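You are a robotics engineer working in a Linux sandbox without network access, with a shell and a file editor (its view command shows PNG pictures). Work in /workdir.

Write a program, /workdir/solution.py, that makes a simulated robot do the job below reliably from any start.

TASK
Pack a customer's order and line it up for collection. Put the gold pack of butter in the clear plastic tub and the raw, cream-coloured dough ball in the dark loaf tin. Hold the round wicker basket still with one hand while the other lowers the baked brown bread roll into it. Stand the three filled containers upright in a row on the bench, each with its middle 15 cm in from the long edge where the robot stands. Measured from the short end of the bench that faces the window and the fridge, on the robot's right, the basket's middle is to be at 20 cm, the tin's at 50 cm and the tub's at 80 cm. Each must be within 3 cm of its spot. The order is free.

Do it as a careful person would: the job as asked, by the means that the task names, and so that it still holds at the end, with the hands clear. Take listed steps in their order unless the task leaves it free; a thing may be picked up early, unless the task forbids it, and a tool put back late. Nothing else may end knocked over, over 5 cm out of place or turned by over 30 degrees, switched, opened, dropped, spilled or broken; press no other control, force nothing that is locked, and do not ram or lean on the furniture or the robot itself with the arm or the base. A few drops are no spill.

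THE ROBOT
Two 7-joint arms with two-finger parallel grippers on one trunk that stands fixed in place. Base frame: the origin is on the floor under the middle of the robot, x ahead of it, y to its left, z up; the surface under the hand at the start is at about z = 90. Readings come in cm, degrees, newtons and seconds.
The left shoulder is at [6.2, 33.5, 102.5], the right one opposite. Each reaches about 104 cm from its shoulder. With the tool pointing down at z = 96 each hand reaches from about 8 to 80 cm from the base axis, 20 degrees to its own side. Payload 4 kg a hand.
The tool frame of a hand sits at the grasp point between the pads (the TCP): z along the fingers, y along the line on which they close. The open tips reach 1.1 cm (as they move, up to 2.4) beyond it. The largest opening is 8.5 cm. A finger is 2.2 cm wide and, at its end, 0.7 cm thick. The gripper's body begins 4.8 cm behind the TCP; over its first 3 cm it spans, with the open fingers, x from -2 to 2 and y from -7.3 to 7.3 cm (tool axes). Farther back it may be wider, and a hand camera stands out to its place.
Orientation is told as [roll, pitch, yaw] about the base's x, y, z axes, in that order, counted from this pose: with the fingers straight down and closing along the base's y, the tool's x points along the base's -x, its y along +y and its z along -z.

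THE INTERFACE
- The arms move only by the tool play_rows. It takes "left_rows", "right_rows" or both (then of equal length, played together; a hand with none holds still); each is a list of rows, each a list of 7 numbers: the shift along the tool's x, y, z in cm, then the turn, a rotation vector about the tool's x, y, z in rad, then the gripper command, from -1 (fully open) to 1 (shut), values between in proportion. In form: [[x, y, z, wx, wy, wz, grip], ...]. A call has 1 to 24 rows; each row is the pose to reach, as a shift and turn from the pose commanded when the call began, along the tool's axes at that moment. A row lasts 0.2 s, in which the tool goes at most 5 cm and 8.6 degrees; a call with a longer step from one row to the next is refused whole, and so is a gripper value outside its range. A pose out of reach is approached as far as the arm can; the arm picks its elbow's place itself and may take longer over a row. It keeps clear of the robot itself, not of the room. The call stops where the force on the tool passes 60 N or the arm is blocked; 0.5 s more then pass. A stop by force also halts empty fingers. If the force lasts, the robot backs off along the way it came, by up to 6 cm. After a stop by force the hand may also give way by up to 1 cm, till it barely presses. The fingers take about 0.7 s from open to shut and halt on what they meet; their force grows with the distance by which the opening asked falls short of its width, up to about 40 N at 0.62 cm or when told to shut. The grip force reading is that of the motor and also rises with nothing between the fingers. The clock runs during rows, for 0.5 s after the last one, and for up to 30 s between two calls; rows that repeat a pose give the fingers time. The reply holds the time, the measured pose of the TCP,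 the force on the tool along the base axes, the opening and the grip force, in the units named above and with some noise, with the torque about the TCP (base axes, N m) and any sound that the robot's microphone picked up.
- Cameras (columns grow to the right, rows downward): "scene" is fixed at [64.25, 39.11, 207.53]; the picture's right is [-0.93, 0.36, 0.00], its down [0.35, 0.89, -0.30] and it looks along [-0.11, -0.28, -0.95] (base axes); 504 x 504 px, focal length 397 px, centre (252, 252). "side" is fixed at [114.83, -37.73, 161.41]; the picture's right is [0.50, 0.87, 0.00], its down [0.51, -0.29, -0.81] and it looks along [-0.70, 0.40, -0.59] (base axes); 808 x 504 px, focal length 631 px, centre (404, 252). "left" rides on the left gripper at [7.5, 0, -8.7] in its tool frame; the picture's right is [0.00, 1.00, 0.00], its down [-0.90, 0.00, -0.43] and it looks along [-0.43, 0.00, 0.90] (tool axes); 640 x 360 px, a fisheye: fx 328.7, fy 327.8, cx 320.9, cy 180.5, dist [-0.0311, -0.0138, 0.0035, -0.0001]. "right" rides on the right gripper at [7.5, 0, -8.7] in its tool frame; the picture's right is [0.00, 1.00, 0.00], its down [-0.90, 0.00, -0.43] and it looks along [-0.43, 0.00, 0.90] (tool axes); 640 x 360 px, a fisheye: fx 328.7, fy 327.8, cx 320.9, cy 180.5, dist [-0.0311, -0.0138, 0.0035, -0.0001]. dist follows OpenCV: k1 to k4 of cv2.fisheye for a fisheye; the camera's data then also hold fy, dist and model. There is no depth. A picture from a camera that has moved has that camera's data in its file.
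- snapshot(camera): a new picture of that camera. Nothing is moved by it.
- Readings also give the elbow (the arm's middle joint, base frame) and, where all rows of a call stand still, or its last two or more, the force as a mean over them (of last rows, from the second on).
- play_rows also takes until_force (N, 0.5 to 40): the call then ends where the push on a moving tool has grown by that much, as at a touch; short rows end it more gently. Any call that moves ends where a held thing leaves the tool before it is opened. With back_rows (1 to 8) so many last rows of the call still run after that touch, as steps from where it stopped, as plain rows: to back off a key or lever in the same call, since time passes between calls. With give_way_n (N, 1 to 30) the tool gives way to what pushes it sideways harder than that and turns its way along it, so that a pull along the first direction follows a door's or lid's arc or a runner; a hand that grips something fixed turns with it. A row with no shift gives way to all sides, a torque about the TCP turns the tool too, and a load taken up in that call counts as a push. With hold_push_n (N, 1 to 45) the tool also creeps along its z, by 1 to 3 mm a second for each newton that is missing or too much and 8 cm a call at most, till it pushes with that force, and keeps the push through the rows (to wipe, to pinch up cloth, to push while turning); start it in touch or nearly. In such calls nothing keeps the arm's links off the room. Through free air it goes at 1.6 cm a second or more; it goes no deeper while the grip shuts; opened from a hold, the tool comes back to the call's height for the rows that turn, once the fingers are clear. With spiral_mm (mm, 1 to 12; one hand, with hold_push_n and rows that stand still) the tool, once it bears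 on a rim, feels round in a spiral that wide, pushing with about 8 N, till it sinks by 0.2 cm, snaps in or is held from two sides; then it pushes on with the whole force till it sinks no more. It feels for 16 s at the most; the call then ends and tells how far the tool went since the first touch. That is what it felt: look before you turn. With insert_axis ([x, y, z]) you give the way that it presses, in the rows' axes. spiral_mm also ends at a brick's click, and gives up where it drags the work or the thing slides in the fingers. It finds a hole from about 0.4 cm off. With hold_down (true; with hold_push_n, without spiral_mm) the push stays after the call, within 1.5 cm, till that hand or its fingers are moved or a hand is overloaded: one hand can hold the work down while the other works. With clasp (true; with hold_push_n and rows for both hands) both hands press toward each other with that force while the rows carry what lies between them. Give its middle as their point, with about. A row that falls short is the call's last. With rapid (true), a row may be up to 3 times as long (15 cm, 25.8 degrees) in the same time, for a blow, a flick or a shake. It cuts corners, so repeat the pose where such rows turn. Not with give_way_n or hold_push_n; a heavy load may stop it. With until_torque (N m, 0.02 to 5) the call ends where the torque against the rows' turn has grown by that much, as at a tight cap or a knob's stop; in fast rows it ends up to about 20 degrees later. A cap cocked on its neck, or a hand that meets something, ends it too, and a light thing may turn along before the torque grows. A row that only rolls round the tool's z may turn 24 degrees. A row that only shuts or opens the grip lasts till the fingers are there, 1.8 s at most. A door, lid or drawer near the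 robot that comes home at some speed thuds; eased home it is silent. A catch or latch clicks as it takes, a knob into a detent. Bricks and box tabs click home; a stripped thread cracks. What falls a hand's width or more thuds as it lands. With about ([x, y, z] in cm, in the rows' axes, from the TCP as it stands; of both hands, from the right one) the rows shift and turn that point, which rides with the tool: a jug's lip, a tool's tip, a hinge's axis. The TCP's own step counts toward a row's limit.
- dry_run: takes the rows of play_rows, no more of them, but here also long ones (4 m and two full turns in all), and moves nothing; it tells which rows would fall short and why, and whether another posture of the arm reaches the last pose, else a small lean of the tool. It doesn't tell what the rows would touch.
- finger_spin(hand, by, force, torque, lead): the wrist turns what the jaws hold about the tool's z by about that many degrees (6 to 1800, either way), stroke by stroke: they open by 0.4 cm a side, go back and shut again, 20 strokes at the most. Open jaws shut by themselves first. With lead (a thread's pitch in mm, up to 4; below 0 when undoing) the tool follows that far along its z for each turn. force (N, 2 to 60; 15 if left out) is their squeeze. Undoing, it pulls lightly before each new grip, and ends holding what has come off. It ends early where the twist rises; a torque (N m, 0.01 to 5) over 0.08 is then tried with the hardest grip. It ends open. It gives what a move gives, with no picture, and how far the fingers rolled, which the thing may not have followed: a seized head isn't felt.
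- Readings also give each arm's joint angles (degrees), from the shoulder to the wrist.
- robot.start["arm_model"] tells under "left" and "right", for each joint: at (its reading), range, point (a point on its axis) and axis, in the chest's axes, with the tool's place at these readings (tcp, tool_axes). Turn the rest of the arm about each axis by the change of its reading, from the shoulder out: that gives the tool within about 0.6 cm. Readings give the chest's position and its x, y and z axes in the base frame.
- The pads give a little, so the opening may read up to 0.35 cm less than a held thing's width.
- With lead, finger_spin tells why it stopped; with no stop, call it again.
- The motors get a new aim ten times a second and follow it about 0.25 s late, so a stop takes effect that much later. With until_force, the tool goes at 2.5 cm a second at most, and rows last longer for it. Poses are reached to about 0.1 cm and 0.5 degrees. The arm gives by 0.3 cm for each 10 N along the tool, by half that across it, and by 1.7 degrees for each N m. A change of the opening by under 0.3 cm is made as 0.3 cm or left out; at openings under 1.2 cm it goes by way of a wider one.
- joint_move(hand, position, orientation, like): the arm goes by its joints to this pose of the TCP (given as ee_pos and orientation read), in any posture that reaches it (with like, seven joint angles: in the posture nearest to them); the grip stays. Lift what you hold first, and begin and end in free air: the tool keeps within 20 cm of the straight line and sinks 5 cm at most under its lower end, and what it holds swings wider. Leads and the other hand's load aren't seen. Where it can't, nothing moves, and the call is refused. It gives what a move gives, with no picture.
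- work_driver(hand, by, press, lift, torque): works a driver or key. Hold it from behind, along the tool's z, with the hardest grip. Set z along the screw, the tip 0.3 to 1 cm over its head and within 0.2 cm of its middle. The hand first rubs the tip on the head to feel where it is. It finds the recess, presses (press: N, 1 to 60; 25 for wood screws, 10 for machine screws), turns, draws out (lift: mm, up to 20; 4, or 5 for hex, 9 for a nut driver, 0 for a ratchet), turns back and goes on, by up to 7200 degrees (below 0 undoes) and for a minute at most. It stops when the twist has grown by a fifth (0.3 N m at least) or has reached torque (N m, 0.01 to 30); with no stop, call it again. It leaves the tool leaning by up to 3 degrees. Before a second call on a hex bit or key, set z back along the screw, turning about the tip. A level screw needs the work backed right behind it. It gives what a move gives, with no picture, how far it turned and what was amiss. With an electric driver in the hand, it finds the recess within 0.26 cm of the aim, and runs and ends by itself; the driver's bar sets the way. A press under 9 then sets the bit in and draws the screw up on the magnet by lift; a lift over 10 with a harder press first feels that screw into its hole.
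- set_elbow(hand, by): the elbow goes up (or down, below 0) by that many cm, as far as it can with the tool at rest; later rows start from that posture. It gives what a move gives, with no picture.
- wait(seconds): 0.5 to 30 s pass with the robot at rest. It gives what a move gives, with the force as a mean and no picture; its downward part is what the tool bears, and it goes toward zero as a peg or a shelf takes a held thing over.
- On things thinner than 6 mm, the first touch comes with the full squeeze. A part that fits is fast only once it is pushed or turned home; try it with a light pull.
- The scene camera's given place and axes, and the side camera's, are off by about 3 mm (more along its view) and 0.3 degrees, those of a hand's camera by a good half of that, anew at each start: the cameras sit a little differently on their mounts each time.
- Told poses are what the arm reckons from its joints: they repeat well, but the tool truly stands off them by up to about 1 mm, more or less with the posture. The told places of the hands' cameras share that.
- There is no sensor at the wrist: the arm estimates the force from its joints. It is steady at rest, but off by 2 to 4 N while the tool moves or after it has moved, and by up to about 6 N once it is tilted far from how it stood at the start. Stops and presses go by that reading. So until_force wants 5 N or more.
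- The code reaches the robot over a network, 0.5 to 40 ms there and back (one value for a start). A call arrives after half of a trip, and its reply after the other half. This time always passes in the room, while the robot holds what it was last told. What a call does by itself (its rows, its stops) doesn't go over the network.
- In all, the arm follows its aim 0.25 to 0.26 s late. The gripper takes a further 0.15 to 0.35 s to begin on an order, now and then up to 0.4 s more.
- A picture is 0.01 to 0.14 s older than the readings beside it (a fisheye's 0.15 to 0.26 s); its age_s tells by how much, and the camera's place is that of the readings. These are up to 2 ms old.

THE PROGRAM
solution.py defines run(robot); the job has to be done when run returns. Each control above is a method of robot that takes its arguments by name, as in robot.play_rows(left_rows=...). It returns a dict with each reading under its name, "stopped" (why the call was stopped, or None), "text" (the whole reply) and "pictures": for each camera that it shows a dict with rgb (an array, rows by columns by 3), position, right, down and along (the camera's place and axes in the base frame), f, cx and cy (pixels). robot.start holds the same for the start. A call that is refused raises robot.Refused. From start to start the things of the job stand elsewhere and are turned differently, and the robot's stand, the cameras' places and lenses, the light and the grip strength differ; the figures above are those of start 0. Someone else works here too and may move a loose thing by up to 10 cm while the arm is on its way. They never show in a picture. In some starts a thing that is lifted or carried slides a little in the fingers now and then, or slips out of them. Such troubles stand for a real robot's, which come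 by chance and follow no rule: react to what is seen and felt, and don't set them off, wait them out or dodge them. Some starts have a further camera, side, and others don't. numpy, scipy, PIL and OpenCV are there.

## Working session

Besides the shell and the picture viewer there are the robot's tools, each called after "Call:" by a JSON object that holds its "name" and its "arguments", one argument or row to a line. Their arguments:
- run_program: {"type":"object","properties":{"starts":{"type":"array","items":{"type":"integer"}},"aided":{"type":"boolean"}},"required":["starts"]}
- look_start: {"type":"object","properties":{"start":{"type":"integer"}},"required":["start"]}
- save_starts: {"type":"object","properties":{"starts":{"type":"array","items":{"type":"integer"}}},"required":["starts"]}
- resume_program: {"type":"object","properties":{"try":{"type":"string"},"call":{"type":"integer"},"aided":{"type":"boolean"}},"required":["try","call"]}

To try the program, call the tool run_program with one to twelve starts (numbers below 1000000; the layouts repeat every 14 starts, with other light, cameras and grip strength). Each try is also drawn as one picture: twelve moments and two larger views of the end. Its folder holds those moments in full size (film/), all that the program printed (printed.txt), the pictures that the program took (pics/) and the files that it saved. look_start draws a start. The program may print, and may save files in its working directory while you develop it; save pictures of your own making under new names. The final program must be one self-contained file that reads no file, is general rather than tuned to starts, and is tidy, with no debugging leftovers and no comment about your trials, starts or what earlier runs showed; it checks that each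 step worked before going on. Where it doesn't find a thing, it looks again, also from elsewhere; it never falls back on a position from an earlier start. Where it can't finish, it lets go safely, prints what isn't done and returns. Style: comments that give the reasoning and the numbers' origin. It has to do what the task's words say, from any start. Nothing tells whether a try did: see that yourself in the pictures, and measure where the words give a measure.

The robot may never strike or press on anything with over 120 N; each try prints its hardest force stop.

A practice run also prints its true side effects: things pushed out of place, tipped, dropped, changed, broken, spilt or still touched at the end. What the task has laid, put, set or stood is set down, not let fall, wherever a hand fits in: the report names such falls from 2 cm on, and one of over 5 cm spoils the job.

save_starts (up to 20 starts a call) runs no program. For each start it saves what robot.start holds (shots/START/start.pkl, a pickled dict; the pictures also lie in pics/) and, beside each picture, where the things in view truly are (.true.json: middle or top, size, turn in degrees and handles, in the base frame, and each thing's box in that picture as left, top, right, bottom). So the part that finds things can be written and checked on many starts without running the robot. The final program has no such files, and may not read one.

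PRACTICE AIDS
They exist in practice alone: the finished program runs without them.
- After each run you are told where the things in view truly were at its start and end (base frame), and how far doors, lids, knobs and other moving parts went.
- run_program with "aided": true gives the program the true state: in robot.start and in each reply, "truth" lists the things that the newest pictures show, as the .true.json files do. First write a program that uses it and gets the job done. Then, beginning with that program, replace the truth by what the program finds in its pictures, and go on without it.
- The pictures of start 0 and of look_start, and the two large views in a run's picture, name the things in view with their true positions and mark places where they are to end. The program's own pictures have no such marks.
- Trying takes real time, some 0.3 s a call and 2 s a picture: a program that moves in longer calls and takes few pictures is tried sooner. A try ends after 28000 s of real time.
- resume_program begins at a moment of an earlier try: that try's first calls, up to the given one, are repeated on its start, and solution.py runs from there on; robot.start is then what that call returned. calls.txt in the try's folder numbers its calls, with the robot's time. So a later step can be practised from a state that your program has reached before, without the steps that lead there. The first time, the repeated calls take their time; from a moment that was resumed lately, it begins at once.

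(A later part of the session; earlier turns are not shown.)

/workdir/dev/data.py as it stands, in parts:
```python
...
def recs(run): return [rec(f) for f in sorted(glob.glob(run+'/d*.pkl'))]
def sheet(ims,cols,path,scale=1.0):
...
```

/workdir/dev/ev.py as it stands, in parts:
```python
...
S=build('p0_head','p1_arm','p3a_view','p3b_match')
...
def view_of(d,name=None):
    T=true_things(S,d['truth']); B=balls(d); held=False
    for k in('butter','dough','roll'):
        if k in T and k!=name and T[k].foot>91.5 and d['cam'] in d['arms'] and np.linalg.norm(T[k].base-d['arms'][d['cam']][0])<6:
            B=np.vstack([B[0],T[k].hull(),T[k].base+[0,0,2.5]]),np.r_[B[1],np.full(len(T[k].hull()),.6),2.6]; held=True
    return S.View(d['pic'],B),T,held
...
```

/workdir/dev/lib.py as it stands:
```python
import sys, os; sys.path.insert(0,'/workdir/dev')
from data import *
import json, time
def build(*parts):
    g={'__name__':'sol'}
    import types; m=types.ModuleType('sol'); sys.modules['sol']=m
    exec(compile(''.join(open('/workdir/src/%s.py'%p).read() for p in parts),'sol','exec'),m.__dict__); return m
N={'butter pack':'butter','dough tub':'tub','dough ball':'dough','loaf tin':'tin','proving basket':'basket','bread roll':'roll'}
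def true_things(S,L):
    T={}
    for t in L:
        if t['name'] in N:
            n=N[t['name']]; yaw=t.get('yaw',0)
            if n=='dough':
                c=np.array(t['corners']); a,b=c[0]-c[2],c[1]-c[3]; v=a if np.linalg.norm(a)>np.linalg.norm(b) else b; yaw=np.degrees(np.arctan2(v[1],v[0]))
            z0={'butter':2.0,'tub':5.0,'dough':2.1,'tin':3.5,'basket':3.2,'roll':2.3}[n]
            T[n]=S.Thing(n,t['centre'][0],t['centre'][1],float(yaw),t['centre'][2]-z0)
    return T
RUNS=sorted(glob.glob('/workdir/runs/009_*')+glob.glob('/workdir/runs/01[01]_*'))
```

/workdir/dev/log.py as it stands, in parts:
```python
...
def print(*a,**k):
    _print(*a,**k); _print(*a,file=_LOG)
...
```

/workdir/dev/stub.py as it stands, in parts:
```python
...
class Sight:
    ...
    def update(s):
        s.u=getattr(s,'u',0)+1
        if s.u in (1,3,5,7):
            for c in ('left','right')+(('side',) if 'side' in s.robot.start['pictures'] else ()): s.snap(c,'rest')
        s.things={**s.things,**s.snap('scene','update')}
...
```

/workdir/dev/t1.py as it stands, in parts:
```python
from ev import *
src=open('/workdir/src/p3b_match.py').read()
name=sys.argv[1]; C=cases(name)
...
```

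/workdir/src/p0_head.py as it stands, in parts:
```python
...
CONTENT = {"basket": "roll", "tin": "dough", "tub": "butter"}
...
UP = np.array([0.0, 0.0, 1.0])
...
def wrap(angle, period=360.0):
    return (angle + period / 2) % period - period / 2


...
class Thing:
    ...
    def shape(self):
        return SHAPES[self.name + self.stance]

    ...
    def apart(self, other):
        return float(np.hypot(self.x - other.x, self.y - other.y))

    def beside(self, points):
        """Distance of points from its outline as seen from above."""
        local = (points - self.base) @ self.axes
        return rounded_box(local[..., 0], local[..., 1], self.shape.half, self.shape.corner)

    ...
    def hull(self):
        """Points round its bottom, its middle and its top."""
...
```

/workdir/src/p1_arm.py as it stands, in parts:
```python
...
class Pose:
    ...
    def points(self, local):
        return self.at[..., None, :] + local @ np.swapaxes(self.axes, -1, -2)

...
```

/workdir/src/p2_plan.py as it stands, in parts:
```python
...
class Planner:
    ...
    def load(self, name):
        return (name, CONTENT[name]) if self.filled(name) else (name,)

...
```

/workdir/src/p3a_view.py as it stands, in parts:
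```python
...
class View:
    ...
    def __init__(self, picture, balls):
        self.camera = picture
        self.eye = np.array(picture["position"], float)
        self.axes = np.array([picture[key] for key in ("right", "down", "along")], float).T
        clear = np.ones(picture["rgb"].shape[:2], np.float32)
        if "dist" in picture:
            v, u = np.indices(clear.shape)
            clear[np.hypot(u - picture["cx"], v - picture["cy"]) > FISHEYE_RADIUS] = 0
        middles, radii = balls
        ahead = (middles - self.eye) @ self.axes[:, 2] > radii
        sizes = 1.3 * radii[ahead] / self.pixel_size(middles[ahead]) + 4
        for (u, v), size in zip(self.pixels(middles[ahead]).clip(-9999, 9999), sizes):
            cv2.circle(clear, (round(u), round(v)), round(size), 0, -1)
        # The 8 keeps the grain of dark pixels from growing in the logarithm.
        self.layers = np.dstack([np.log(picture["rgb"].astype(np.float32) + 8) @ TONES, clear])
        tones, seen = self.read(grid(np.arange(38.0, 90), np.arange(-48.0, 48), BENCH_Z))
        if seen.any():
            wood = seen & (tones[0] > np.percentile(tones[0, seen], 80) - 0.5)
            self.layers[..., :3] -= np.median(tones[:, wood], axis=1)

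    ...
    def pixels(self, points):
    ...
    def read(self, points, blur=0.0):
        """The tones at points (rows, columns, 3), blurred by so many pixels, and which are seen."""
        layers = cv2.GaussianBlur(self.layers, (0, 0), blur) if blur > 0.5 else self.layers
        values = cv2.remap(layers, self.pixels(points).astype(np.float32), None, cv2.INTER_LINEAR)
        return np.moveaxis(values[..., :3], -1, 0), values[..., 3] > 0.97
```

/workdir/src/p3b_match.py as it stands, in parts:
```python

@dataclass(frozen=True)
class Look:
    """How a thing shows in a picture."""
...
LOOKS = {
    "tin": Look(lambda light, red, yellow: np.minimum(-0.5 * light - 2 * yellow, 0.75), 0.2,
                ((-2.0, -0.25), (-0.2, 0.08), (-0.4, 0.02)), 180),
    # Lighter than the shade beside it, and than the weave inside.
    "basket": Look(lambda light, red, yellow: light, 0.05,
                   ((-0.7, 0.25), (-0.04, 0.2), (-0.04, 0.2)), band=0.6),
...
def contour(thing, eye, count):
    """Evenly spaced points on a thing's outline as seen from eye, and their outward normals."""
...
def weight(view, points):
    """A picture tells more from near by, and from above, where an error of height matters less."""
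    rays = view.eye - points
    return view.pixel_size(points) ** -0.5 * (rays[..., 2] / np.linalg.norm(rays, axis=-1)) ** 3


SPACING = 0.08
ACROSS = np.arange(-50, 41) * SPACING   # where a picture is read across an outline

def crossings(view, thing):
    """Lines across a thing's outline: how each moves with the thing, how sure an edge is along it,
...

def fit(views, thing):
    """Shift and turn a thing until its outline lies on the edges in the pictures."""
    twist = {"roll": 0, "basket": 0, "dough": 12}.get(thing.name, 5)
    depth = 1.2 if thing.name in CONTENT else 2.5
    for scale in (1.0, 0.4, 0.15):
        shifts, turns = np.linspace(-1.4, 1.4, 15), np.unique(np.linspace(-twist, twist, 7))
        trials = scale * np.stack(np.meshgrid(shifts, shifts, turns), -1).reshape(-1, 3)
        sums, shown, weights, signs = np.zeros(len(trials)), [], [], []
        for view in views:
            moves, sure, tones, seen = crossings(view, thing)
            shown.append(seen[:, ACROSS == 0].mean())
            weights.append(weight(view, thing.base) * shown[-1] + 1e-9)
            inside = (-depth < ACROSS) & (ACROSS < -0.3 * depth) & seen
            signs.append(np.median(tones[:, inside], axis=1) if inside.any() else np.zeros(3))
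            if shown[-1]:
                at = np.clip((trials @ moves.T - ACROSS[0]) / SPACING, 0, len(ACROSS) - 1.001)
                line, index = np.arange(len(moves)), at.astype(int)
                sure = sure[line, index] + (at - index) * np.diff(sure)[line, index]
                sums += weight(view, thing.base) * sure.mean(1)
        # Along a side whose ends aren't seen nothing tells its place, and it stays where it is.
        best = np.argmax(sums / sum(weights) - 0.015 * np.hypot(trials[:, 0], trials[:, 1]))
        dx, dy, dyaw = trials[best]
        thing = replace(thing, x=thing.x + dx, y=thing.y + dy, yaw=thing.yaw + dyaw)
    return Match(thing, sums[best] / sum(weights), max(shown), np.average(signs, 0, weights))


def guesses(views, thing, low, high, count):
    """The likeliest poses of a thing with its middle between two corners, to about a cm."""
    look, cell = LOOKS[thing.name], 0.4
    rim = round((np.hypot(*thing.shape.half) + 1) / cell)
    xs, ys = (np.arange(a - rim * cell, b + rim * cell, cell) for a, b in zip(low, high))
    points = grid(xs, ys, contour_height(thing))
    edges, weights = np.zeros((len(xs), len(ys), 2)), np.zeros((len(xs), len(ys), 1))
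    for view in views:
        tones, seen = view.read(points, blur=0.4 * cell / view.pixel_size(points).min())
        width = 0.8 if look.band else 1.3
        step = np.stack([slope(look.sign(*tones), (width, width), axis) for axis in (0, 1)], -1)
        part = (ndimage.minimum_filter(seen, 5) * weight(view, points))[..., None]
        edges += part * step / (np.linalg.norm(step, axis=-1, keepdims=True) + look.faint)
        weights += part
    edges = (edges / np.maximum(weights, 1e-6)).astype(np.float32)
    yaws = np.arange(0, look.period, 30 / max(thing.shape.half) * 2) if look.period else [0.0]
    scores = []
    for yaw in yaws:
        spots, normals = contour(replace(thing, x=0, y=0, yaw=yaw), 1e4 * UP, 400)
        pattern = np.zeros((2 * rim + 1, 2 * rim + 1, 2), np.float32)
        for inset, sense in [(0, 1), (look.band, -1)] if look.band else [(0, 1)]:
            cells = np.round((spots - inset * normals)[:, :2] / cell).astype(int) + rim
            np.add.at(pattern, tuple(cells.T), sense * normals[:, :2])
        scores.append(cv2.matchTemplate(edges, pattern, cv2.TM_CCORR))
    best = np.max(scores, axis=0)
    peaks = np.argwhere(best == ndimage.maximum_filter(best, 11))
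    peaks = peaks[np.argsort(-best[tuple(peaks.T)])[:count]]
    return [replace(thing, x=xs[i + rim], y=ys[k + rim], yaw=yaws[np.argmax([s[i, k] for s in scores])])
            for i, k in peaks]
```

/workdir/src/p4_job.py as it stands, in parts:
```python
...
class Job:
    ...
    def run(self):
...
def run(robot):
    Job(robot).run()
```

```bash
cd /workdir && python3 - <<'E'
s=open('src/p3b_match.py').read()
a=s.index('@dataclass(frozen=True)\nclass Match'); b=s.index('def guesses')
s=s[:a]+'''def fit(views, thing):
    """Shift and turn a thing until its outline lies on the edges in the pictures."""
    twist = {"roll": 0, "basket": 0, "dough": 12}.get(thing.name, 5)
    for scale in (1.0, 0.4, 0.15):
        shifts, turns = np.linspace(-1.4, 1.4, 15), np.unique(np.linspace(-twist, twist, 7))
        trials = scale * np.stack(np.meshgrid(shifts, shifts, turns), -1).reshape(-1, 3)
        sums = np.zeros(len(trials))
        for view in views:
            moves, sure, _, _ = crossings(view, thing)
            at = np.clip((trials @ moves.T - ACROSS[0]) / SPACING, 0, len(ACROSS) - 1.001)
            line, index = np.arange(len(moves)), at.astype(int)
            sure = sure[line, index] + (at - index) * np.diff(sure)[line, index]
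            sums += weight(view, thing.base) * sure.mean(1)
        sums /= sum(worth(view, thing) for view in views) + 1e-9
        # Along a side whose ends aren't seen nothing tells its place, and it stays where it is.
        dx, dy, dyaw = trials[np.argmax(sums - 0.015 * np.hypot(trials[:, 0], trials[:, 1]))]
        thing = replace(thing, x=thing.x + dx, y=thing.y + dy, yaw=thing.yaw + dyaw)
    return thing


def sureness(views, thing):
    """How well pictures bear a thing out, from 0 to 1. Other things often match a part of its
    outline, so only the worse half counts."""
    depth = 1.2 if thing.name in CONTENT else 2.5
    scores, weights = [0.0], [1e-9]
    for view in views:
        _, sure, tones, seen = crossings(view, thing)
        on, inside = seen[:, ACROSS == 0].ravel(), seen & (-depth < ACROSS) & (ACROSS < -0.3 * depth)
        if on.mean() < 0.45 or not inside.any():
            continue
        # Stretches of a tenth of the outline may each be off by the error of the calibration.
        leeway = 0.25 + 0.005 * np.linalg.norm(thing.base - view.eye)
        stretches = ndimage.uniform_filter1d(np.c_[on, on[:, None] * sure[:, np.abs(ACROSS) < leeway]],
                                             8, axis=0, mode="wrap")[on]
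        worse = np.sort(stretches[:, 1:].max(1) / stretches[:, 0])[:on.sum() // 2].mean()
        low, high = np.transpose(LOOKS[thing.name].tones)
        colour = np.median(tones[:, inside], axis=1)
        scores.append(worse * np.all((low < colour) & (colour < high)))
        weights.append(worth(view, thing))
    return np.average(scores, weights=weights)


'''+s[b:]
s=s.replace('''SPACING = 0.08
''','''def worth(view, thing):
    """A picture's weight for a thing, times the part of its outline that it shows."""
    return weight(view, thing.base) * view.read(contour(thing, view.eye, 40)[0][None])[1].mean()


SPACING = 0.08
''')
open('src/p3b_match.py','w').write(s)
E
cat > dev/g1.py <<'E'
from ev import *
def groups(run):
    R=[d for d in recs(run) if not(run.endswith('start6') and int(d['file'][-7:-4])>42)]
    up=[d for d in R if d['tag']=='update']
    yield 'survey',[d for d in R if d['tag']=='survey']+up[:1],None
    for k,d in enumerate(R):
        if d['tag']=='update':
            rest=[e for e in R[max(0,k-3):k] if e['tag']=='rest']
            if rest: yield 'rest',rest+[d],None
            elif k%2: yield 'scene',[d],None
        if d['tag']=='inspect': yield 'inspect',[d],d['name']
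def test(ds,name):
    V=[view_of(d,name)[0] for d in ds]; T={}
    for d in ds: T.update(true_things(S,d['truth']))
    c=ds[0]['bench']; res={}
    for n in [name] if name else T:
        if n not in T: continue
        t=T[n]; foot=90.7 if t.foot>90.3 else 90.
        W=sorted(V,key=lambda v:-S.worth(v,t))
        G=S.guesses(V,S.Thing(n,0,0,0,foot),*(((t.x-11,t.y-11),(t.x+17,t.y+17)) if name else ((c[0]+2,c[1]+2),(95,75))),4)
        M=[]
        for g in G:
            W=[v for v in V if S.worth(v,g)>0.15*max(S.worth(u,g) for u in V)]
            f=S.fit(W,g); M.append((S.sureness(W,f),f))
        free=lambda f:all(T[o].beside(f.hull()).min()>-1.5 and f.beside(T[o].base)>0 for o in T if o!=n and S.CONTENT.get(o)!=n and S.CONTENT.get(n)!=o)
        good=[(k,m) for k,m in enumerate(M) if m[1].apart(t)<2.5]; bad=[m for m in M if m[1].apart(t)>3 and free(m[1])]
        b=max([m[0] for m in bad]+[0])
        if good: k,(s,f)=max(good,key=lambda g:g[1][0])
        else: k=9; f=S.fit(V,t); s=S.sureness(V,f)
        res[n+'*'*(foot>90)]=[k,f.apart(t),S.wrap(f.yaw-t.yaw,180) if n in('tub','tin','butter') else S.wrap(f.yaw+25,180) if n=='dough' and foot==90 else 0,s,b,ds[-1]['file'][14:-4]]
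    return res
def job(run):
    A=[]
    for k,ds,name in groups(run):
        for n,r in test(ds,name).items(): A.append(((n,k),r))
    return A
if __name__=='__main__':
    import multiprocessing as mp
    cv2.setNumThreads(1); A={}
    for L in mp.Pool(2).map(job,RUNS):
        for k,r in L: A.setdefault(k,[]).append(r)
    pickle.dump(A,open('tmp/g1.pkl','wb'))
    for key in sorted(A):
        E=np.array([r[:5] for r in A[key]]); print('%-8s%-8s'%key,'n%3d miss %d'%(len(E),(E[:,0]==9).sum()),'err %.2f %.2f yaw>10: %d max %.0f'%(E[:,1].mean(),E[:,1].max(),(np.abs(E[:,2])>10).sum(),np.abs(E[:,2]).max()),'sure',np.percentile(E[:,3],[0,5,50]),'false',np.percentile(E[:,4],[50,95,100]),'margin %.2f'%(E[:,3]-E[:,4]).min())
E
export OMP_NUM_THREADS=1 OPENBLAS_NUM_THREADS=1; time python3 dev/g1.py
```

```text
basket  inspect  n 95 miss 0 err 0.35 0.75 yaw>10: 0 max 0 sure [0.55 0.61 0.7 ] false [0.12 0.17 0.21] margin 0.43
basket  rest     n 47 miss 0 err 0.34 1.06 yaw>10: 0 max 0 sure [0.6  0.61 0.75] false [0.12 0.15 0.17] margin 0.47
basket  scene    n 58 miss 0 err 0.56 1.02 yaw>10: 0 max 0 sure [0.71 0.72 0.77] false [0.13 0.24 0.28] margin 0.48
basket  survey   n 19 miss 0 err 0.37 0.79 yaw>10: 0 max 0 sure [0.51 0.56 0.67] false [0.11 0.13 0.13] margin 0.39
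butter  inspect  n 42 miss 0 err 0.23 0.53 yaw>10: 0 max 5 sure [0.42 0.42 0.46] false [0.   0.07 0.23] margin 0.30
butter  rest     n 38 miss 0 err 0.35 0.68 yaw>10: 0 max 5 sure [0.51 0.54 0.58] false [0.   0.17 0.2 ] margin 0.36
butter  scene    n 42 miss 0 err 0.64 1.02 yaw>10: 0 max 5 sure [0.52 0.54 0.66] false [0.  0.  0.2] margin 0.41
butter  survey   n 19 miss 1 err 0.31 0.60 yaw>10: 0 max 5 sure [0.26 0.39 0.54] false [0.   0.09 0.17] margin 0.26
butter* inspect  n 18 miss 0 err 0.28 0.45 yaw>10: 0 max 2 sure [0.43 0.44 0.48] false [0. 0. 0.] margin 0.43
butter* rest     n  9 miss 0 err 0.32 0.67 yaw>10: 0 max 3 sure [0.43 0.44 0.51] false [0. 0. 0.] margin 0.43
butter* scene    n 16 miss 1 err 0.69 1.96 yaw>10: 1 max 74 sure [0.   0.29 0.67] false [0. 0. 0.] margin 0.00
dough   inspect  n 38 miss 0 err 0.35 0.76 yaw>10: 1 max 10 sure [0.51 0.61 0.67] false [0.14 0.22 0.3 ] margin 0.43
dough   rest     n 29 miss 0 err 0.47 0.98 yaw>10: 27 max 40 sure [0.59 0.63 0.67] false [0.   0.15 0.36] margin 0.31
dough   scene    n 35 miss 0 err 0.63 1.29 yaw>10: 6 max 23 sure [0.69 0.7  0.72] false [0.   0.32 0.36] margin 0.35
dough   survey   n 19 miss 0 err 0.55 1.12 yaw>10: 10 max 25 sure [0.5  0.54 0.59] false [0.   0.25 0.31] margin 0.26
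dough*  inspect  n 19 miss 0 err 0.62 1.08 yaw>10: 0 max 0 sure [0.19 0.2  0.48] false [0.11 0.2  0.22] margin 0.08
dough*  rest     n 18 miss 0 err 0.30 0.68 yaw>10: 0 max 0 sure [0.36 0.38 0.63] false [0.   0.03 0.21] margin 0.36
dough*  scene    n 23 miss 0 err 0.66 0.92 yaw>10: 0 max 0 sure [0.   0.79 0.88] false [0.   0.24 0.32] margin 0.00
roll    inspect  n 38 miss 0 err 0.31 1.04 yaw>10: 0 max 0 sure [0.27 0.37 0.68] false [0.   0.19 0.23] margin 0.17
roll    rest     n 12 miss 0 err 0.32 0.59 yaw>10: 0 max 0 sure [0.61 0.62 0.66] false [0.31 0.36 0.37] margin 0.26
roll    scene    n  1 miss 0 err 0.92 0.92 yaw>10: 0 max 0 sure [0.64 0.64 0.64] false [0.34 0.34 0.34] margin 0.30
roll    survey   n 19 miss 0 err 0.26 0.51 yaw>10: 0 max 0 sure [0.57 0.58 0.64] false [0.26 0.36 0.37] margin 0.22
roll*   inspect  n 19 miss 2 err 0.75 2.17 yaw>10: 0 max 0 sure [0.19 0.23 0.34] false [0.13 0.19 0.2 ] margin 0.11
roll*   rest     n 35 miss 0 err 0.37 0.76 yaw>10: 0 max 0 sure [0.43 0.43 0.56] false [0.31 0.36 0.51] margin -0.06
roll*   scene    n 57 miss 5 err 0.79 1.37 yaw>10: 0 max 0 sure [0.46 0.51 0.6 ] false [0.32 0.43 0.46] margin 0.12
tin     inspect  n 94 miss 21 err 0.37 2.22 yaw>10: 0 max 2 sure [0.22 0.32 0.43] false [0.1  0.32 0.42] margin 0.09
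tin     rest     n 47 miss 0 err 0.36 0.71 yaw>10: 0 max 3 sure [0.39 0.41 0.53] false [0.05 0.12 0.15] margin 0.28
tin     scene    n 58 miss 0 err 0.55 0.73 yaw>10: 0 max 1 sure [0.44 0.48 0.66] false [0.05 0.17 0.22] margin 0.40
tin     survey   n 19 miss 0 err 0.20 0.41 yaw>10: 0 max 1 sure [0.52 0.52 0.55] false [0.08 0.13 0.16] margin 0.37
tub     inspect  n103 miss 0 err 0.26 2.00 yaw>10: 3 max 90 sure [0.   0.39 0.49] false [0.24 0.34 0.48] margin -0.01
tub     rest     n 47 miss 0 err 0.31 0.51 yaw>10: 0 max 2 sure [0.43 0.48 0.55] false [0.16 0.31 0.31] margin 0.20
tub     scene    n 58 miss 0 err 0.53 0.79 yaw>10: 0 max 2 sure [0.33 0.35 0.56] false [0.   0.4  0.43] margin 0.02
tub     survey   n 19 miss 0 err 0.32 0.69 yaw>10: 0 max 3 sure [0.3  0.32 0.45] false [0.2  0.32 0.38] margin 0.04
real	2m57.030s
user	5m25.939s
sys	0m1.020s
```

```bash
cd /workdir && python3 - <<'E'
s=open('dev/g1.py').read()
s=s.replace("b=max([m[0] for m in bad]+[0])","b=max([m[0] for m in bad]+[0]); w=[np.round(m[1].base-c)[:2].tolist()+[round(m[1].apart(t))] for m in bad if m[0]==b]")
s=s.replace("ds[-1]['file'][14:-4]]","ds[-1]['file'][14:-4],w]")
s=s.replace("S.guesses(V,S.Thing(n,0,0,0,foot)","S.guesses(V,S.Thing(n,t.x+3,t.y+3,0,foot)")
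open('dev/g1.py','w').write(s)
s=open('src/p3b_match.py').read()
s=s.replace("""        spots, normals = contour(replace(thing, x=0, y=0, yaw=yaw), 1e4 * UP, 400)
""","""        spots, normals = contour(replace(thing, yaw=yaw), eye, 400)
""").replace("cells = np.round((spots - inset * normals)[:, :2] / cell).astype(int) + rim","cells = np.round((spots - inset * normals - thing.base)[:, :2] / cell).astype(int) + rim")
s=s.replace("    scores = []\n    for yaw","""    # Several pictures see it from different sides, and agree best on its outline from above.
    eye = views[0].eye if len(views) == 1 else thing.base + 1e4 * UP
    scores = []
    for yaw""")
s=s.replace("np.add.at(pattern, tuple(cells.T)","np.add.at(pattern, tuple(cells.clip(0, 2 * rim).T)")
s=s.replace("rim = round((np.hypot(*thing.shape.half) + 1) / cell)","rim = round((np.hypot(*thing.shape.half) + 2) / cell)")
open('src/p3b_match.py','w').write(s)
E
export OMP_NUM_THREADS=1 OPENBLAS_NUM_THREADS=1; python3 dev/g1.py | grep -E "^(tin|roll|butter)" ; python3 - <<'E'
import pickle,numpy as np
A=pickle.load(open('/workdir/tmp/g1.pkl','rb'))
for k in sorted(A):
    L=[r for r in A[k] if r[3]<.3 or r[4]>.38 or r[1]>1.5 or (abs(r[2])>45)]
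    for r in L[:7]: print(k,np.round(r[:5],2).tolist(),r[5],r[6])
E
```

```text
butter  inspect  n 42 miss 0 err 0.21 0.49 yaw>10: 0 max 5 sure [0.42 0.42 0.45] false [0.   0.16 0.23] margin 0.21
butter  rest     n 38 miss 0 err 0.35 0.68 yaw>10: 0 max 5 sure [0.51 0.54 0.58] false [0.   0.17 0.2 ] margin 0.36
butter  scene    n 42 miss 0 err 0.65 1.00 yaw>10: 0 max 5 sure [0.52 0.54 0.66] false [0.   0.18 0.24] margin 0.39
butter  survey   n 19 miss 1 err 0.31 0.60 yaw>10: 0 max 5 sure [0.26 0.39 0.54] false [0.   0.09 0.17] margin 0.26
butter* inspect  n 18 miss 0 err 0.28 0.45 yaw>10: 0 max 2 sure [0.43 0.44 0.48] false [0. 0. 0.] margin 0.43
butter* rest     n  9 miss 0 err 0.32 0.67 yaw>10: 0 max 3 sure [0.43 0.44 0.51] false [0. 0. 0.] margin 0.43
butter* scene    n 16 miss 0 err 0.66 1.90 yaw>10: 1 max 14 sure [0.   0.29 0.67] false [0. 0. 0.] margin 0.00
roll    inspect  n 38 miss 2 err 0.29 1.04 yaw>10: 0 max 0 sure [0.27 0.36 0.68] false [0.   0.19 0.23] margin 0.12
roll    rest     n 12 miss 0 err 0.32 0.59 yaw>10: 0 max 0 sure [0.61 0.62 0.66] false [0.31 0.36 0.37] margin 0.26
roll    scene    n  1 miss 0 err 0.92 0.92 yaw>10: 0 max 0 sure [0.64 0.64 0.64] false [0.31 0.31 0.31] margin 0.34
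roll    survey   n 19 miss 0 err 0.26 0.51 yaw>10: 0 max 0 sure [0.57 0.58 0.64] false [0.27 0.36 0.37] margin 0.22
roll*   inspect  n 19 miss 2 err 0.59 2.09 yaw>10: 0 max 0 sure [0.19 0.22 0.38] false [0.11 0.19 0.24] margin 0.05
roll*   rest     n 35 miss 0 err 0.37 0.76 yaw>10: 0 max 0 sure [0.43 0.43 0.56] false [0.31 0.36 0.51] margin -0.06
roll*   scene    n 57 miss 5 err 0.80 1.37 yaw>10: 0 max 0 sure [0.46 0.53 0.6 ] false [0.33 0.43 0.46] margin 0.10
tin     inspect  n 94 miss 19 err 0.40 2.22 yaw>10: 0 max 2 sure [0.22 0.32 0.43] false [0.09 0.32 0.38] margin 0.09
tin     rest     n 47 miss 0 err 0.36 0.71 yaw>10: 0 max 3 sure [0.39 0.41 0.53] false [0.05 0.12 0.15] margin 0.28
tin     scene    n 58 miss 0 err 0.55 0.73 yaw>10: 0 max 1 sure [0.44 0.48 0.66] false [0.05 0.17 0.22] margin 0.40
tin     survey   n 19 miss 0 err 0.20 0.41 yaw>10: 0 max 1 sure [0.52 0.52 0.55] false [0.08 0.13 0.16] margin 0.37
('butter', 'survey') [0.0, 0.53, -0.67, 0.26, 0.0] 011_start22/d008 [[6.0, 6.0, 91], [3.0, 63.0, 46], [57.0, 32.0, 61]]
('butter*', 'scene') [2.0, 1.9, -14.0, 0.0, 0.0] 011_start6/d042 [[38.0, 73.0, 4], [6.0, 5.0, 73]]
('dough*', 'inspect') [0.0, 0.92, 0.0, 0.19, 0.1] 011_start10/d032 [[31.0, 46.0, 17]]
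('dough*', 'inspect') [0.0, 0.73, 0.0, 0.29, 0.13] 011_start11/d032 [[27.0, 59.0, 15]]
('dough*', 'inspect') [0.0, 0.79, 0.0, 0.22, 0.14] 011_start22/d039 [[28.0, 59.0, 15]]
('dough*', 'scene') [0.0, 0.4, 0.0, 0.0, 0.0] 010_start8/d038 [[33.0, 126.0, 78]]
('roll', 'inspect') [0.0, 0.42, 0.0, 0.27, 0.15] 010_start12/d009 [[25.0, 36.0, 6]]
('roll*', 'inspect') [0.0, 0.38, 0.0, 0.28, 0.0] 009_start1/d011 [[47.0, 32.0, 17], [46.0, 33.0, 16], [36.0, 31.0, 7]]
('roll*', 'inspect') [3.0, 1.93, 0.0, 0.19, 0.13] 010_start7/d015 [[12.0, 22.0, 4]]
('roll*', 'inspect') [0.0, 0.43, 0.0, 0.28, 0.1] 010_start9/d011 [[36.0, 36.0, 5]]
('roll*', 'inspect') [0.0, 2.09, 0.0, 0.22, 0.15] 011_start35/d018 [[12.0, 22.0, 3]]
('roll*', 'rest') [1.0, 0.3, 0.0, 0.45, 0.51] 011_start23/d033 [[34.0, 133.0, 115]]
('roll*', 'scene') [9.0, 0.97, 0.0, 0.59, 0.46] 010_start8/d012 [[10.0, 18.0, 28]]
('roll*', 'scene') [9.0, 1.13, 0.0, 0.6, 0.41] 010_start8/d016 [[47.0, 35.0, 35]]
('roll*', 'scene') [9.0, 1.08, 0.0, 0.61, 0.42] 010_start8/d020 [[47.0, 35.0, 34]]
('roll*', 'scene') [9.0, 1.12, 0.0, 0.61, 0.42] 010_start8/d024 [[47.0, 35.0, 34]]
('roll*', 'scene') [9.0, 1.0, 0.0, 0.6, 0.42] 010_start8/d038 [[47.0, 35.0, 35]]
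('roll*', 'scene') [0.0, 0.82, 0.0, 0.51, 0.39] 011_start10/d026 [[47.0, 35.0, 35]]
('roll*', 'scene') [2.0, 1.37, 0.0, 0.62, 0.44] 011_start22/d026 [[14.0, 23.0, 3]]
('tin', 'inspect') [0.0, 0.29, -0.73, 0.29, 0.17] 009_start1/d029 [[8.0, 50.0, 7]]
('tin', 'inspect') [0.0, 1.72, 0.0, 0.45, 0.01] 010_start12/d018 [[25.0, 50.0, 7]]
('tin', 'inspect') [0.0, 1.88, 0.0, 0.39, 0.02] 010_start8/d018 [[23.0, 51.0, 6]]
('tin', 'inspect') [0.0, 0.43, -0.5, 0.22, 0.14] 011_start10/d031 [[12.0, 50.0, 3]]
('tin', 'inspect') [0.0, 0.56, -0.42, 0.58, 0.38] 011_start11/d024 [[23.0, 50.0, 3]]
('tin', 'inspect') [0.0, 2.22, -0.25, 0.29, 0.15] 011_start59/d025 [[6.0, 50.0, 9]]
('tub', 'inspect') [0.0, 2.0, 89.79, 0.27, 0.26] 010_start9/d022 [[42.0, 86.0, 5]]
('tub', 'inspect') [0.0, 0.7, -89.25, 0.32, 0.32] 010_start9/d023 [[15.0, 74.0, 6]]
('tub', 'inspect') [0.0, 0.11, 0.3, 0.66, 0.48] 011_start14/d041 [[17.0, 80.0, 4]]
('tub', 'inspect') [0.0, 0.61, 3.33, 0.3, 0.31] 011_start35/d052 [[41.0, 92.0, 11]]
('tub', 'inspect') [3.0, 0.84, 89.54, 0.0, 0.0] 011_start6/d041 [[20.0, 75.0, 12], [22.0, 79.0, 8], [23.0, 73.0, 12]]
('tub', 'scene') [0.0, 0.73, -1.06, 0.66, 0.4] 010_start12/d038 [[12.0, 64.0, 16]]
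('tub', 'scene') [0.0, 0.66, -0.86, 0.67, 0.4] 010_start2/d038 [[12.0, 64.0, 17]]
('tub', 'scene') [0.0, 0.62, 0.0, 0.67, 0.43] 010_start7/d042 [[12.0, 79.0, 4]]
('tub', 'scene') [0.0, 0.58, -1.36, 0.65, 0.43] 011_start23/d040 [[13.0, 64.0, 16]]
('tub', 'scene') [0.0, 0.72, -0.36, 0.65, 0.39] 011_start5/d040 [[12.0, 65.0, 16]]
```

```bash
cd /workdir && cat > dev/ov.py <<'E'
from ev import *
def overlay(d,ts,cols=((0,255,0),(255,0,0)),z=1.0):
    v,T,held=view_of(d); im=cv2.resize(d['pic']['rgb'],None,fx=z,fy=z,interpolation=cv2.INTER_CUBIC)
    for t,c in zip(ts,cols):
        for u in v.pixels(S.contour(t,v.eye,80)[0]): cv2.circle(im,tuple(np.round((u+.5)*z-.5).astype(int).clip(-999,9999).tolist()),1,c,-1)
    return im
if __name__=='__main__':
    ims=[]
    for a in sys.argv[1:]:
        name,f=a.split(':')
        d=rec('/workdir/runs/'+f+'.pkl'); v,T,_=view_of(d,name); m=S.fit([v],T[name]); ims.append(overlay(d,[T[name],m]))
    sheet(ims,3,'/workdir/tmp/a.png')
E
python3 dev/ov.py tub:010_start9/d022 tub:011_start35/d052 tub:011_start6/d041 tin:011_start59/d025 tin:010_start8/d018 tin:011_start10/d031 dough:011_start10/d032 roll:011_start35/d018 roll:010_start12/d009
```

```text
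(no output)
```

View /workdir/tmp/a.png

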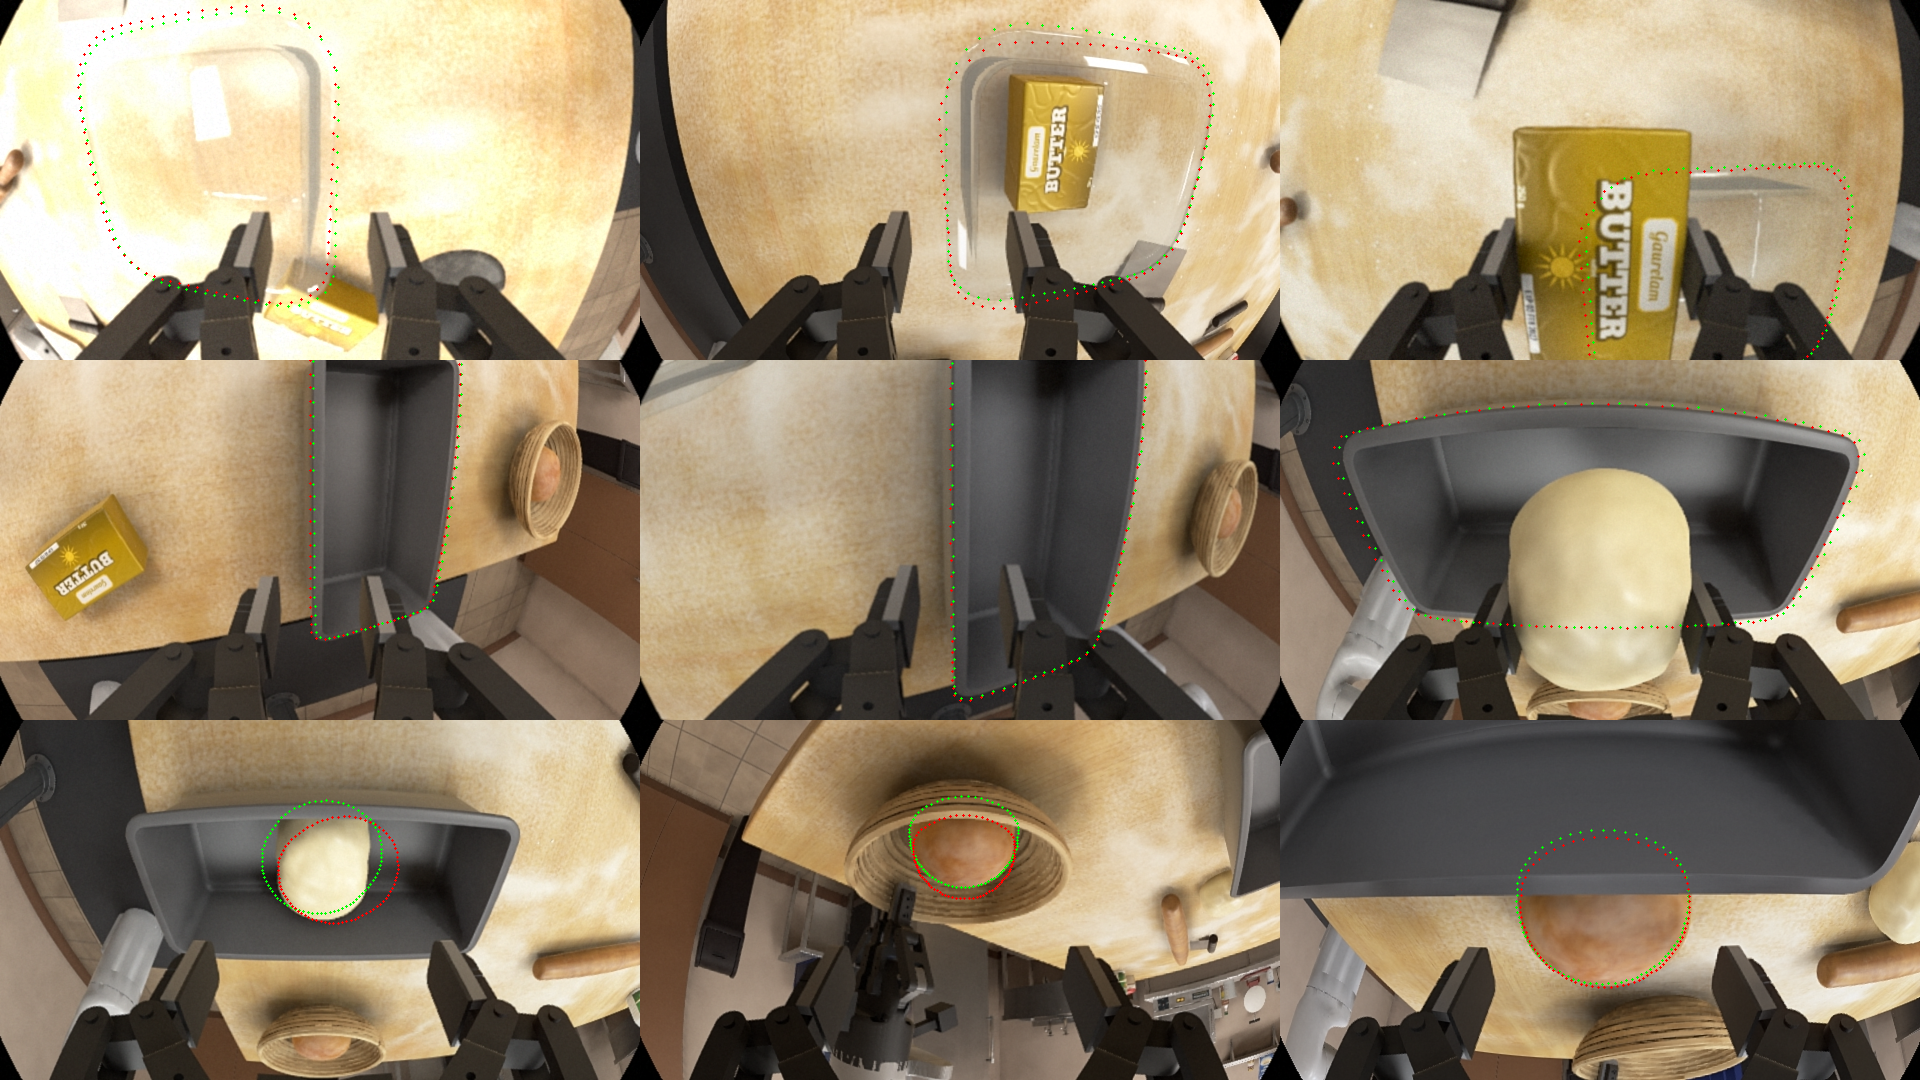

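```bash
cd /workdir && python3 - <<'E'
s=open('src/p3b_match.py').read()
s=s.replace("""    # Several pictures see it from different sides, and agree best on its outline from above.
    eye = views[0].eye if len(views) == 1 else thing.base + 1e4 * UP
""","").replace("contour(replace(thing, yaw=yaw), eye, 400)","contour(replace(thing, x=0, y=0, yaw=yaw), 1e4 * UP, 400)").replace("(spots - inset * normals - thing.base)","(spots - inset * normals)").replace("cells.clip(0, 2 * rim).T","cells.T").replace("shape.half) + 2) / cell","shape.half) + 1) / cell")
a=s.index('def sureness'); b=s.index('def guesses')
s=s[:a]+'''def sureness(views, thing):
    """How well pictures bear a thing out, from 0 to 1: an edge along its outline, with its colour
    inside. Other things often match a part of the outline, so only the worse half counts."""
    depth = 1.2 if thing.name in CONTENT else 2.5
    low, high = np.transpose(LOOKS[thing.name].tones)
    scores, weights = [0.0], [1e-9]
    for view in views:
        _, sure, tones, seen = crossings(view, thing)
        on = seen[:, (-0.3 * depth < ACROSS) & (ACROSS < 0.1)].all(1)
        if on.mean() < 0.3:
            continue
        # Stretches of a tenth of the outline are judged; each may be off as the calibration is.
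        leeway = 0.25 + 0.005 * np.linalg.norm(thing.base - view.eye)
        inside = np.where(seen, tones, np.nan)[..., (-depth < ACROSS) & (ACROSS < -0.2 * depth)][:, on]
        lines = np.c_[np.nanmedian(inside, axis=2).T, sure[on][:, np.abs(ACROSS) < leeway]]
        stretches = ndimage.uniform_filter1d(lines, 8, axis=0, mode="wrap")
        colour, edge = stretches[:, :3], stretches[:, 3:].max(1)
        scores.append(np.sort(edge * ((low < colour) & (colour < high)).all(1))[:on.sum() // 2].mean())
        weights.append(worth(view, thing))
    return np.average(scores, weights=weights)


'''+s[b:]
open('src/p3b_match.py','w').write(s)
s=open('src/p3a_view.py').read()
s=s.replace("""        self.camera = picture
""","""        self.camera = picture
        self.screens = []       # opaque containers, whose walls hide what lies low
""")
s=s.replace("""        return np.moveaxis(values[..., :3], -1, 0), values[..., 3] > 0.97
""","""        seen = values[..., 3] > 0.97
        for screen in self.screens:
            below = screen.foot + screen.shape.height - points[..., 2:]
            if below.min() > 1.0:
                rays = self.eye - points
                at_rim = screen.beside(points + rays * below / rays[..., 2:])
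                seen &= np.where(screen.beside(points) < 0, at_rim < -screen.shape.wall, at_rim > 0.3)
        return np.moveaxis(values[..., :3], -1, 0), seen
""")
open('src/p3a_view.py','w').write(s)
s=open('dev/g1.py').read()
s=s.replace("    c=ds[0]['bench']; res={}","    c=ds[0]['bench']; res={}\n    for v in V: v.screens=[T[o] for o in('tin','basket') if o in T]")
s=s.replace("if __name__=='__main__':","import warnings; warnings.simplefilter('ignore')\nif __name__=='__main__':")
open('dev/g1.py','w').write(s)
E
export OMP_NUM_THREADS=1 OPENBLAS_NUM_THREADS=1; python3 dev/g1.py
```

```text
basket  inspect  n 95 miss 0 err 0.35 0.75 yaw>10: 0 max 0 sure [0.45 0.59 0.7 ] false [0.08 0.15 0.2 ] margin 0.25
basket  rest     n 47 miss 0 err 0.34 1.06 yaw>10: 0 max 0 sure [0.52 0.6  0.71] false [0.05 0.11 0.12] margin 0.47
basket  scene    n 58 miss 0 err 0.56 1.02 yaw>10: 0 max 0 sure [0.46 0.57 0.76] false [0.07 0.2  0.22] margin 0.32
basket  survey   n 19 miss 0 err 0.37 0.79 yaw>10: 0 max 0 sure [0.51 0.52 0.67] false [0.04 0.1  0.11] margin 0.48
butter  inspect  n 42 miss 0 err 0.23 0.53 yaw>10: 0 max 5 sure [0.33 0.34 0.38] false [0.   0.03 0.07] margin 0.32
butter  rest     n 38 miss 0 err 0.35 0.68 yaw>10: 0 max 5 sure [0.41 0.42 0.52] false [0.   0.06 0.11] margin 0.37
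butter  scene    n 42 miss 0 err 0.64 1.02 yaw>10: 0 max 5 sure [0.47 0.48 0.58] false [0.  0.  0.1] margin 0.45
butter  survey   n 19 miss 1 err 0.31 0.60 yaw>10: 0 max 5 sure [0.07 0.25 0.48] false [0.   0.05 0.07] margin 0.07
butter* inspect  n 18 miss 0 err 0.28 0.45 yaw>10: 0 max 2 sure [0.35 0.35 0.39] false [0. 0. 0.] margin 0.35
butter* rest     n  9 miss 0 err 0.32 0.67 yaw>10: 0 max 3 sure [0.11 0.21 0.4 ] false [0.   0.01 0.02] margin 0.09
butter* scene    n 16 miss 1 err 0.69 1.96 yaw>10: 1 max 74 sure [0.   0.13 0.58] false [0.   0.01 0.02] margin 0.00
dough   inspect  n 38 miss 0 err 0.35 0.76 yaw>10: 1 max 10 sure [0.08 0.12 0.65] false [0.07 0.13 0.19] margin 0.03
dough   rest     n 29 miss 0 err 0.47 0.98 yaw>10: 27 max 40 sure [0.6  0.61 0.66] false [0.   0.02 0.1 ] margin 0.60
dough   scene    n 35 miss 0 err 0.63 1.29 yaw>10: 6 max 23 sure [0.47 0.56 0.72] false [0.   0.32 0.33] margin 0.38
dough   survey   n 19 miss 0 err 0.55 1.12 yaw>10: 7 max 25 sure [0.31 0.4  0.51] false [0.   0.1  0.18] margin 0.25
dough*  inspect  n 19 miss 0 err 0.84 2.43 yaw>10: 0 max 0 sure [-0.01 -0.    0.47] false [0. 0. 0.] margin -0.01
dough*  rest     n 18 miss 0 err 0.35 0.84 yaw>10: 0 max 0 sure [0.26 0.29 0.59] false [0.   0.03 0.22] margin 0.26
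dough*  scene    n 23 miss 0 err 0.76 1.31 yaw>10: 0 max 0 sure [0.   0.4  0.86] false [0.   0.25 0.32] margin 0.00
roll    inspect  n 38 miss 0 err 0.31 1.04 yaw>10: 0 max 0 sure [0.06 0.24 0.54] false [0.   0.06 0.09] margin 0.01
roll    rest     n 12 miss 0 err 0.32 0.59 yaw>10: 0 max 0 sure [0.61 0.62 0.65] false [0.04 0.07 0.08] margin 0.57
roll    scene    n  1 miss 0 err 0.92 0.92 yaw>10: 0 max 0 sure [0.64 0.64 0.64] false [0.04 0.04 0.04] margin 0.61
roll    survey   n 19 miss 0 err 0.25 0.51 yaw>10: 0 max 0 sure [0.57 0.58 0.64] false [0.02 0.08 0.27] margin 0.38
roll*   inspect  n 19 miss 0 err 0.37 0.66 yaw>10: 0 max 0 sure [0.11 0.13 0.32] false [0.   0.06 0.19] margin 0.03
roll*   rest     n 35 miss 0 err 0.35 0.72 yaw>10: 0 max 0 sure [0.29 0.3  0.49] false [0.04 0.08 0.13] margin 0.23
roll*   scene    n 57 miss 3 err 0.77 1.37 yaw>10: 0 max 0 sure [0.32 0.45 0.6 ] false [0.03 0.42 0.46] margin 0.15
tin     inspect  n 94 miss 21 err 0.37 2.22 yaw>10: 0 max 2 sure [0.23 0.3  0.43] false [0.08 0.41 0.6 ] margin -0.30
tin     rest     n 47 miss 0 err 0.36 0.71 yaw>10: 0 max 3 sure [0.37 0.39 0.52] false [0.01 0.08 0.15] margin 0.33
tin     scene    n 58 miss 0 err 0.55 0.73 yaw>10: 0 max 1 sure [0.44 0.48 0.66] false [0.01 0.16 0.22] margin 0.44
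tin     survey   n 19 miss 0 err 0.20 0.41 yaw>10: 0 max 1 sure [0.5  0.5  0.54] false [0.01 0.1  0.13] margin 0.38
tub     inspect  n103 miss 0 err 0.26 2.00 yaw>10: 3 max 90 sure [0.   0.22 0.47] false [0.18 0.32 0.35] margin -0.25
tub     rest     n 47 miss 0 err 0.31 0.51 yaw>10: 0 max 2 sure [0.33 0.38 0.53] false [0.01 0.27 0.28] margin 0.23
tub     scene    n 58 miss 0 err 0.53 0.79 yaw>10: 0 max 2 sure [0.1  0.33 0.55] false [0.   0.1  0.25] margin 0.10
tub     survey   n 19 miss 0 err 0.32 0.69 yaw>10: 0 max 3 sure [0.23 0.3  0.44] false [0.05 0.31 0.37] margin 0.05
```

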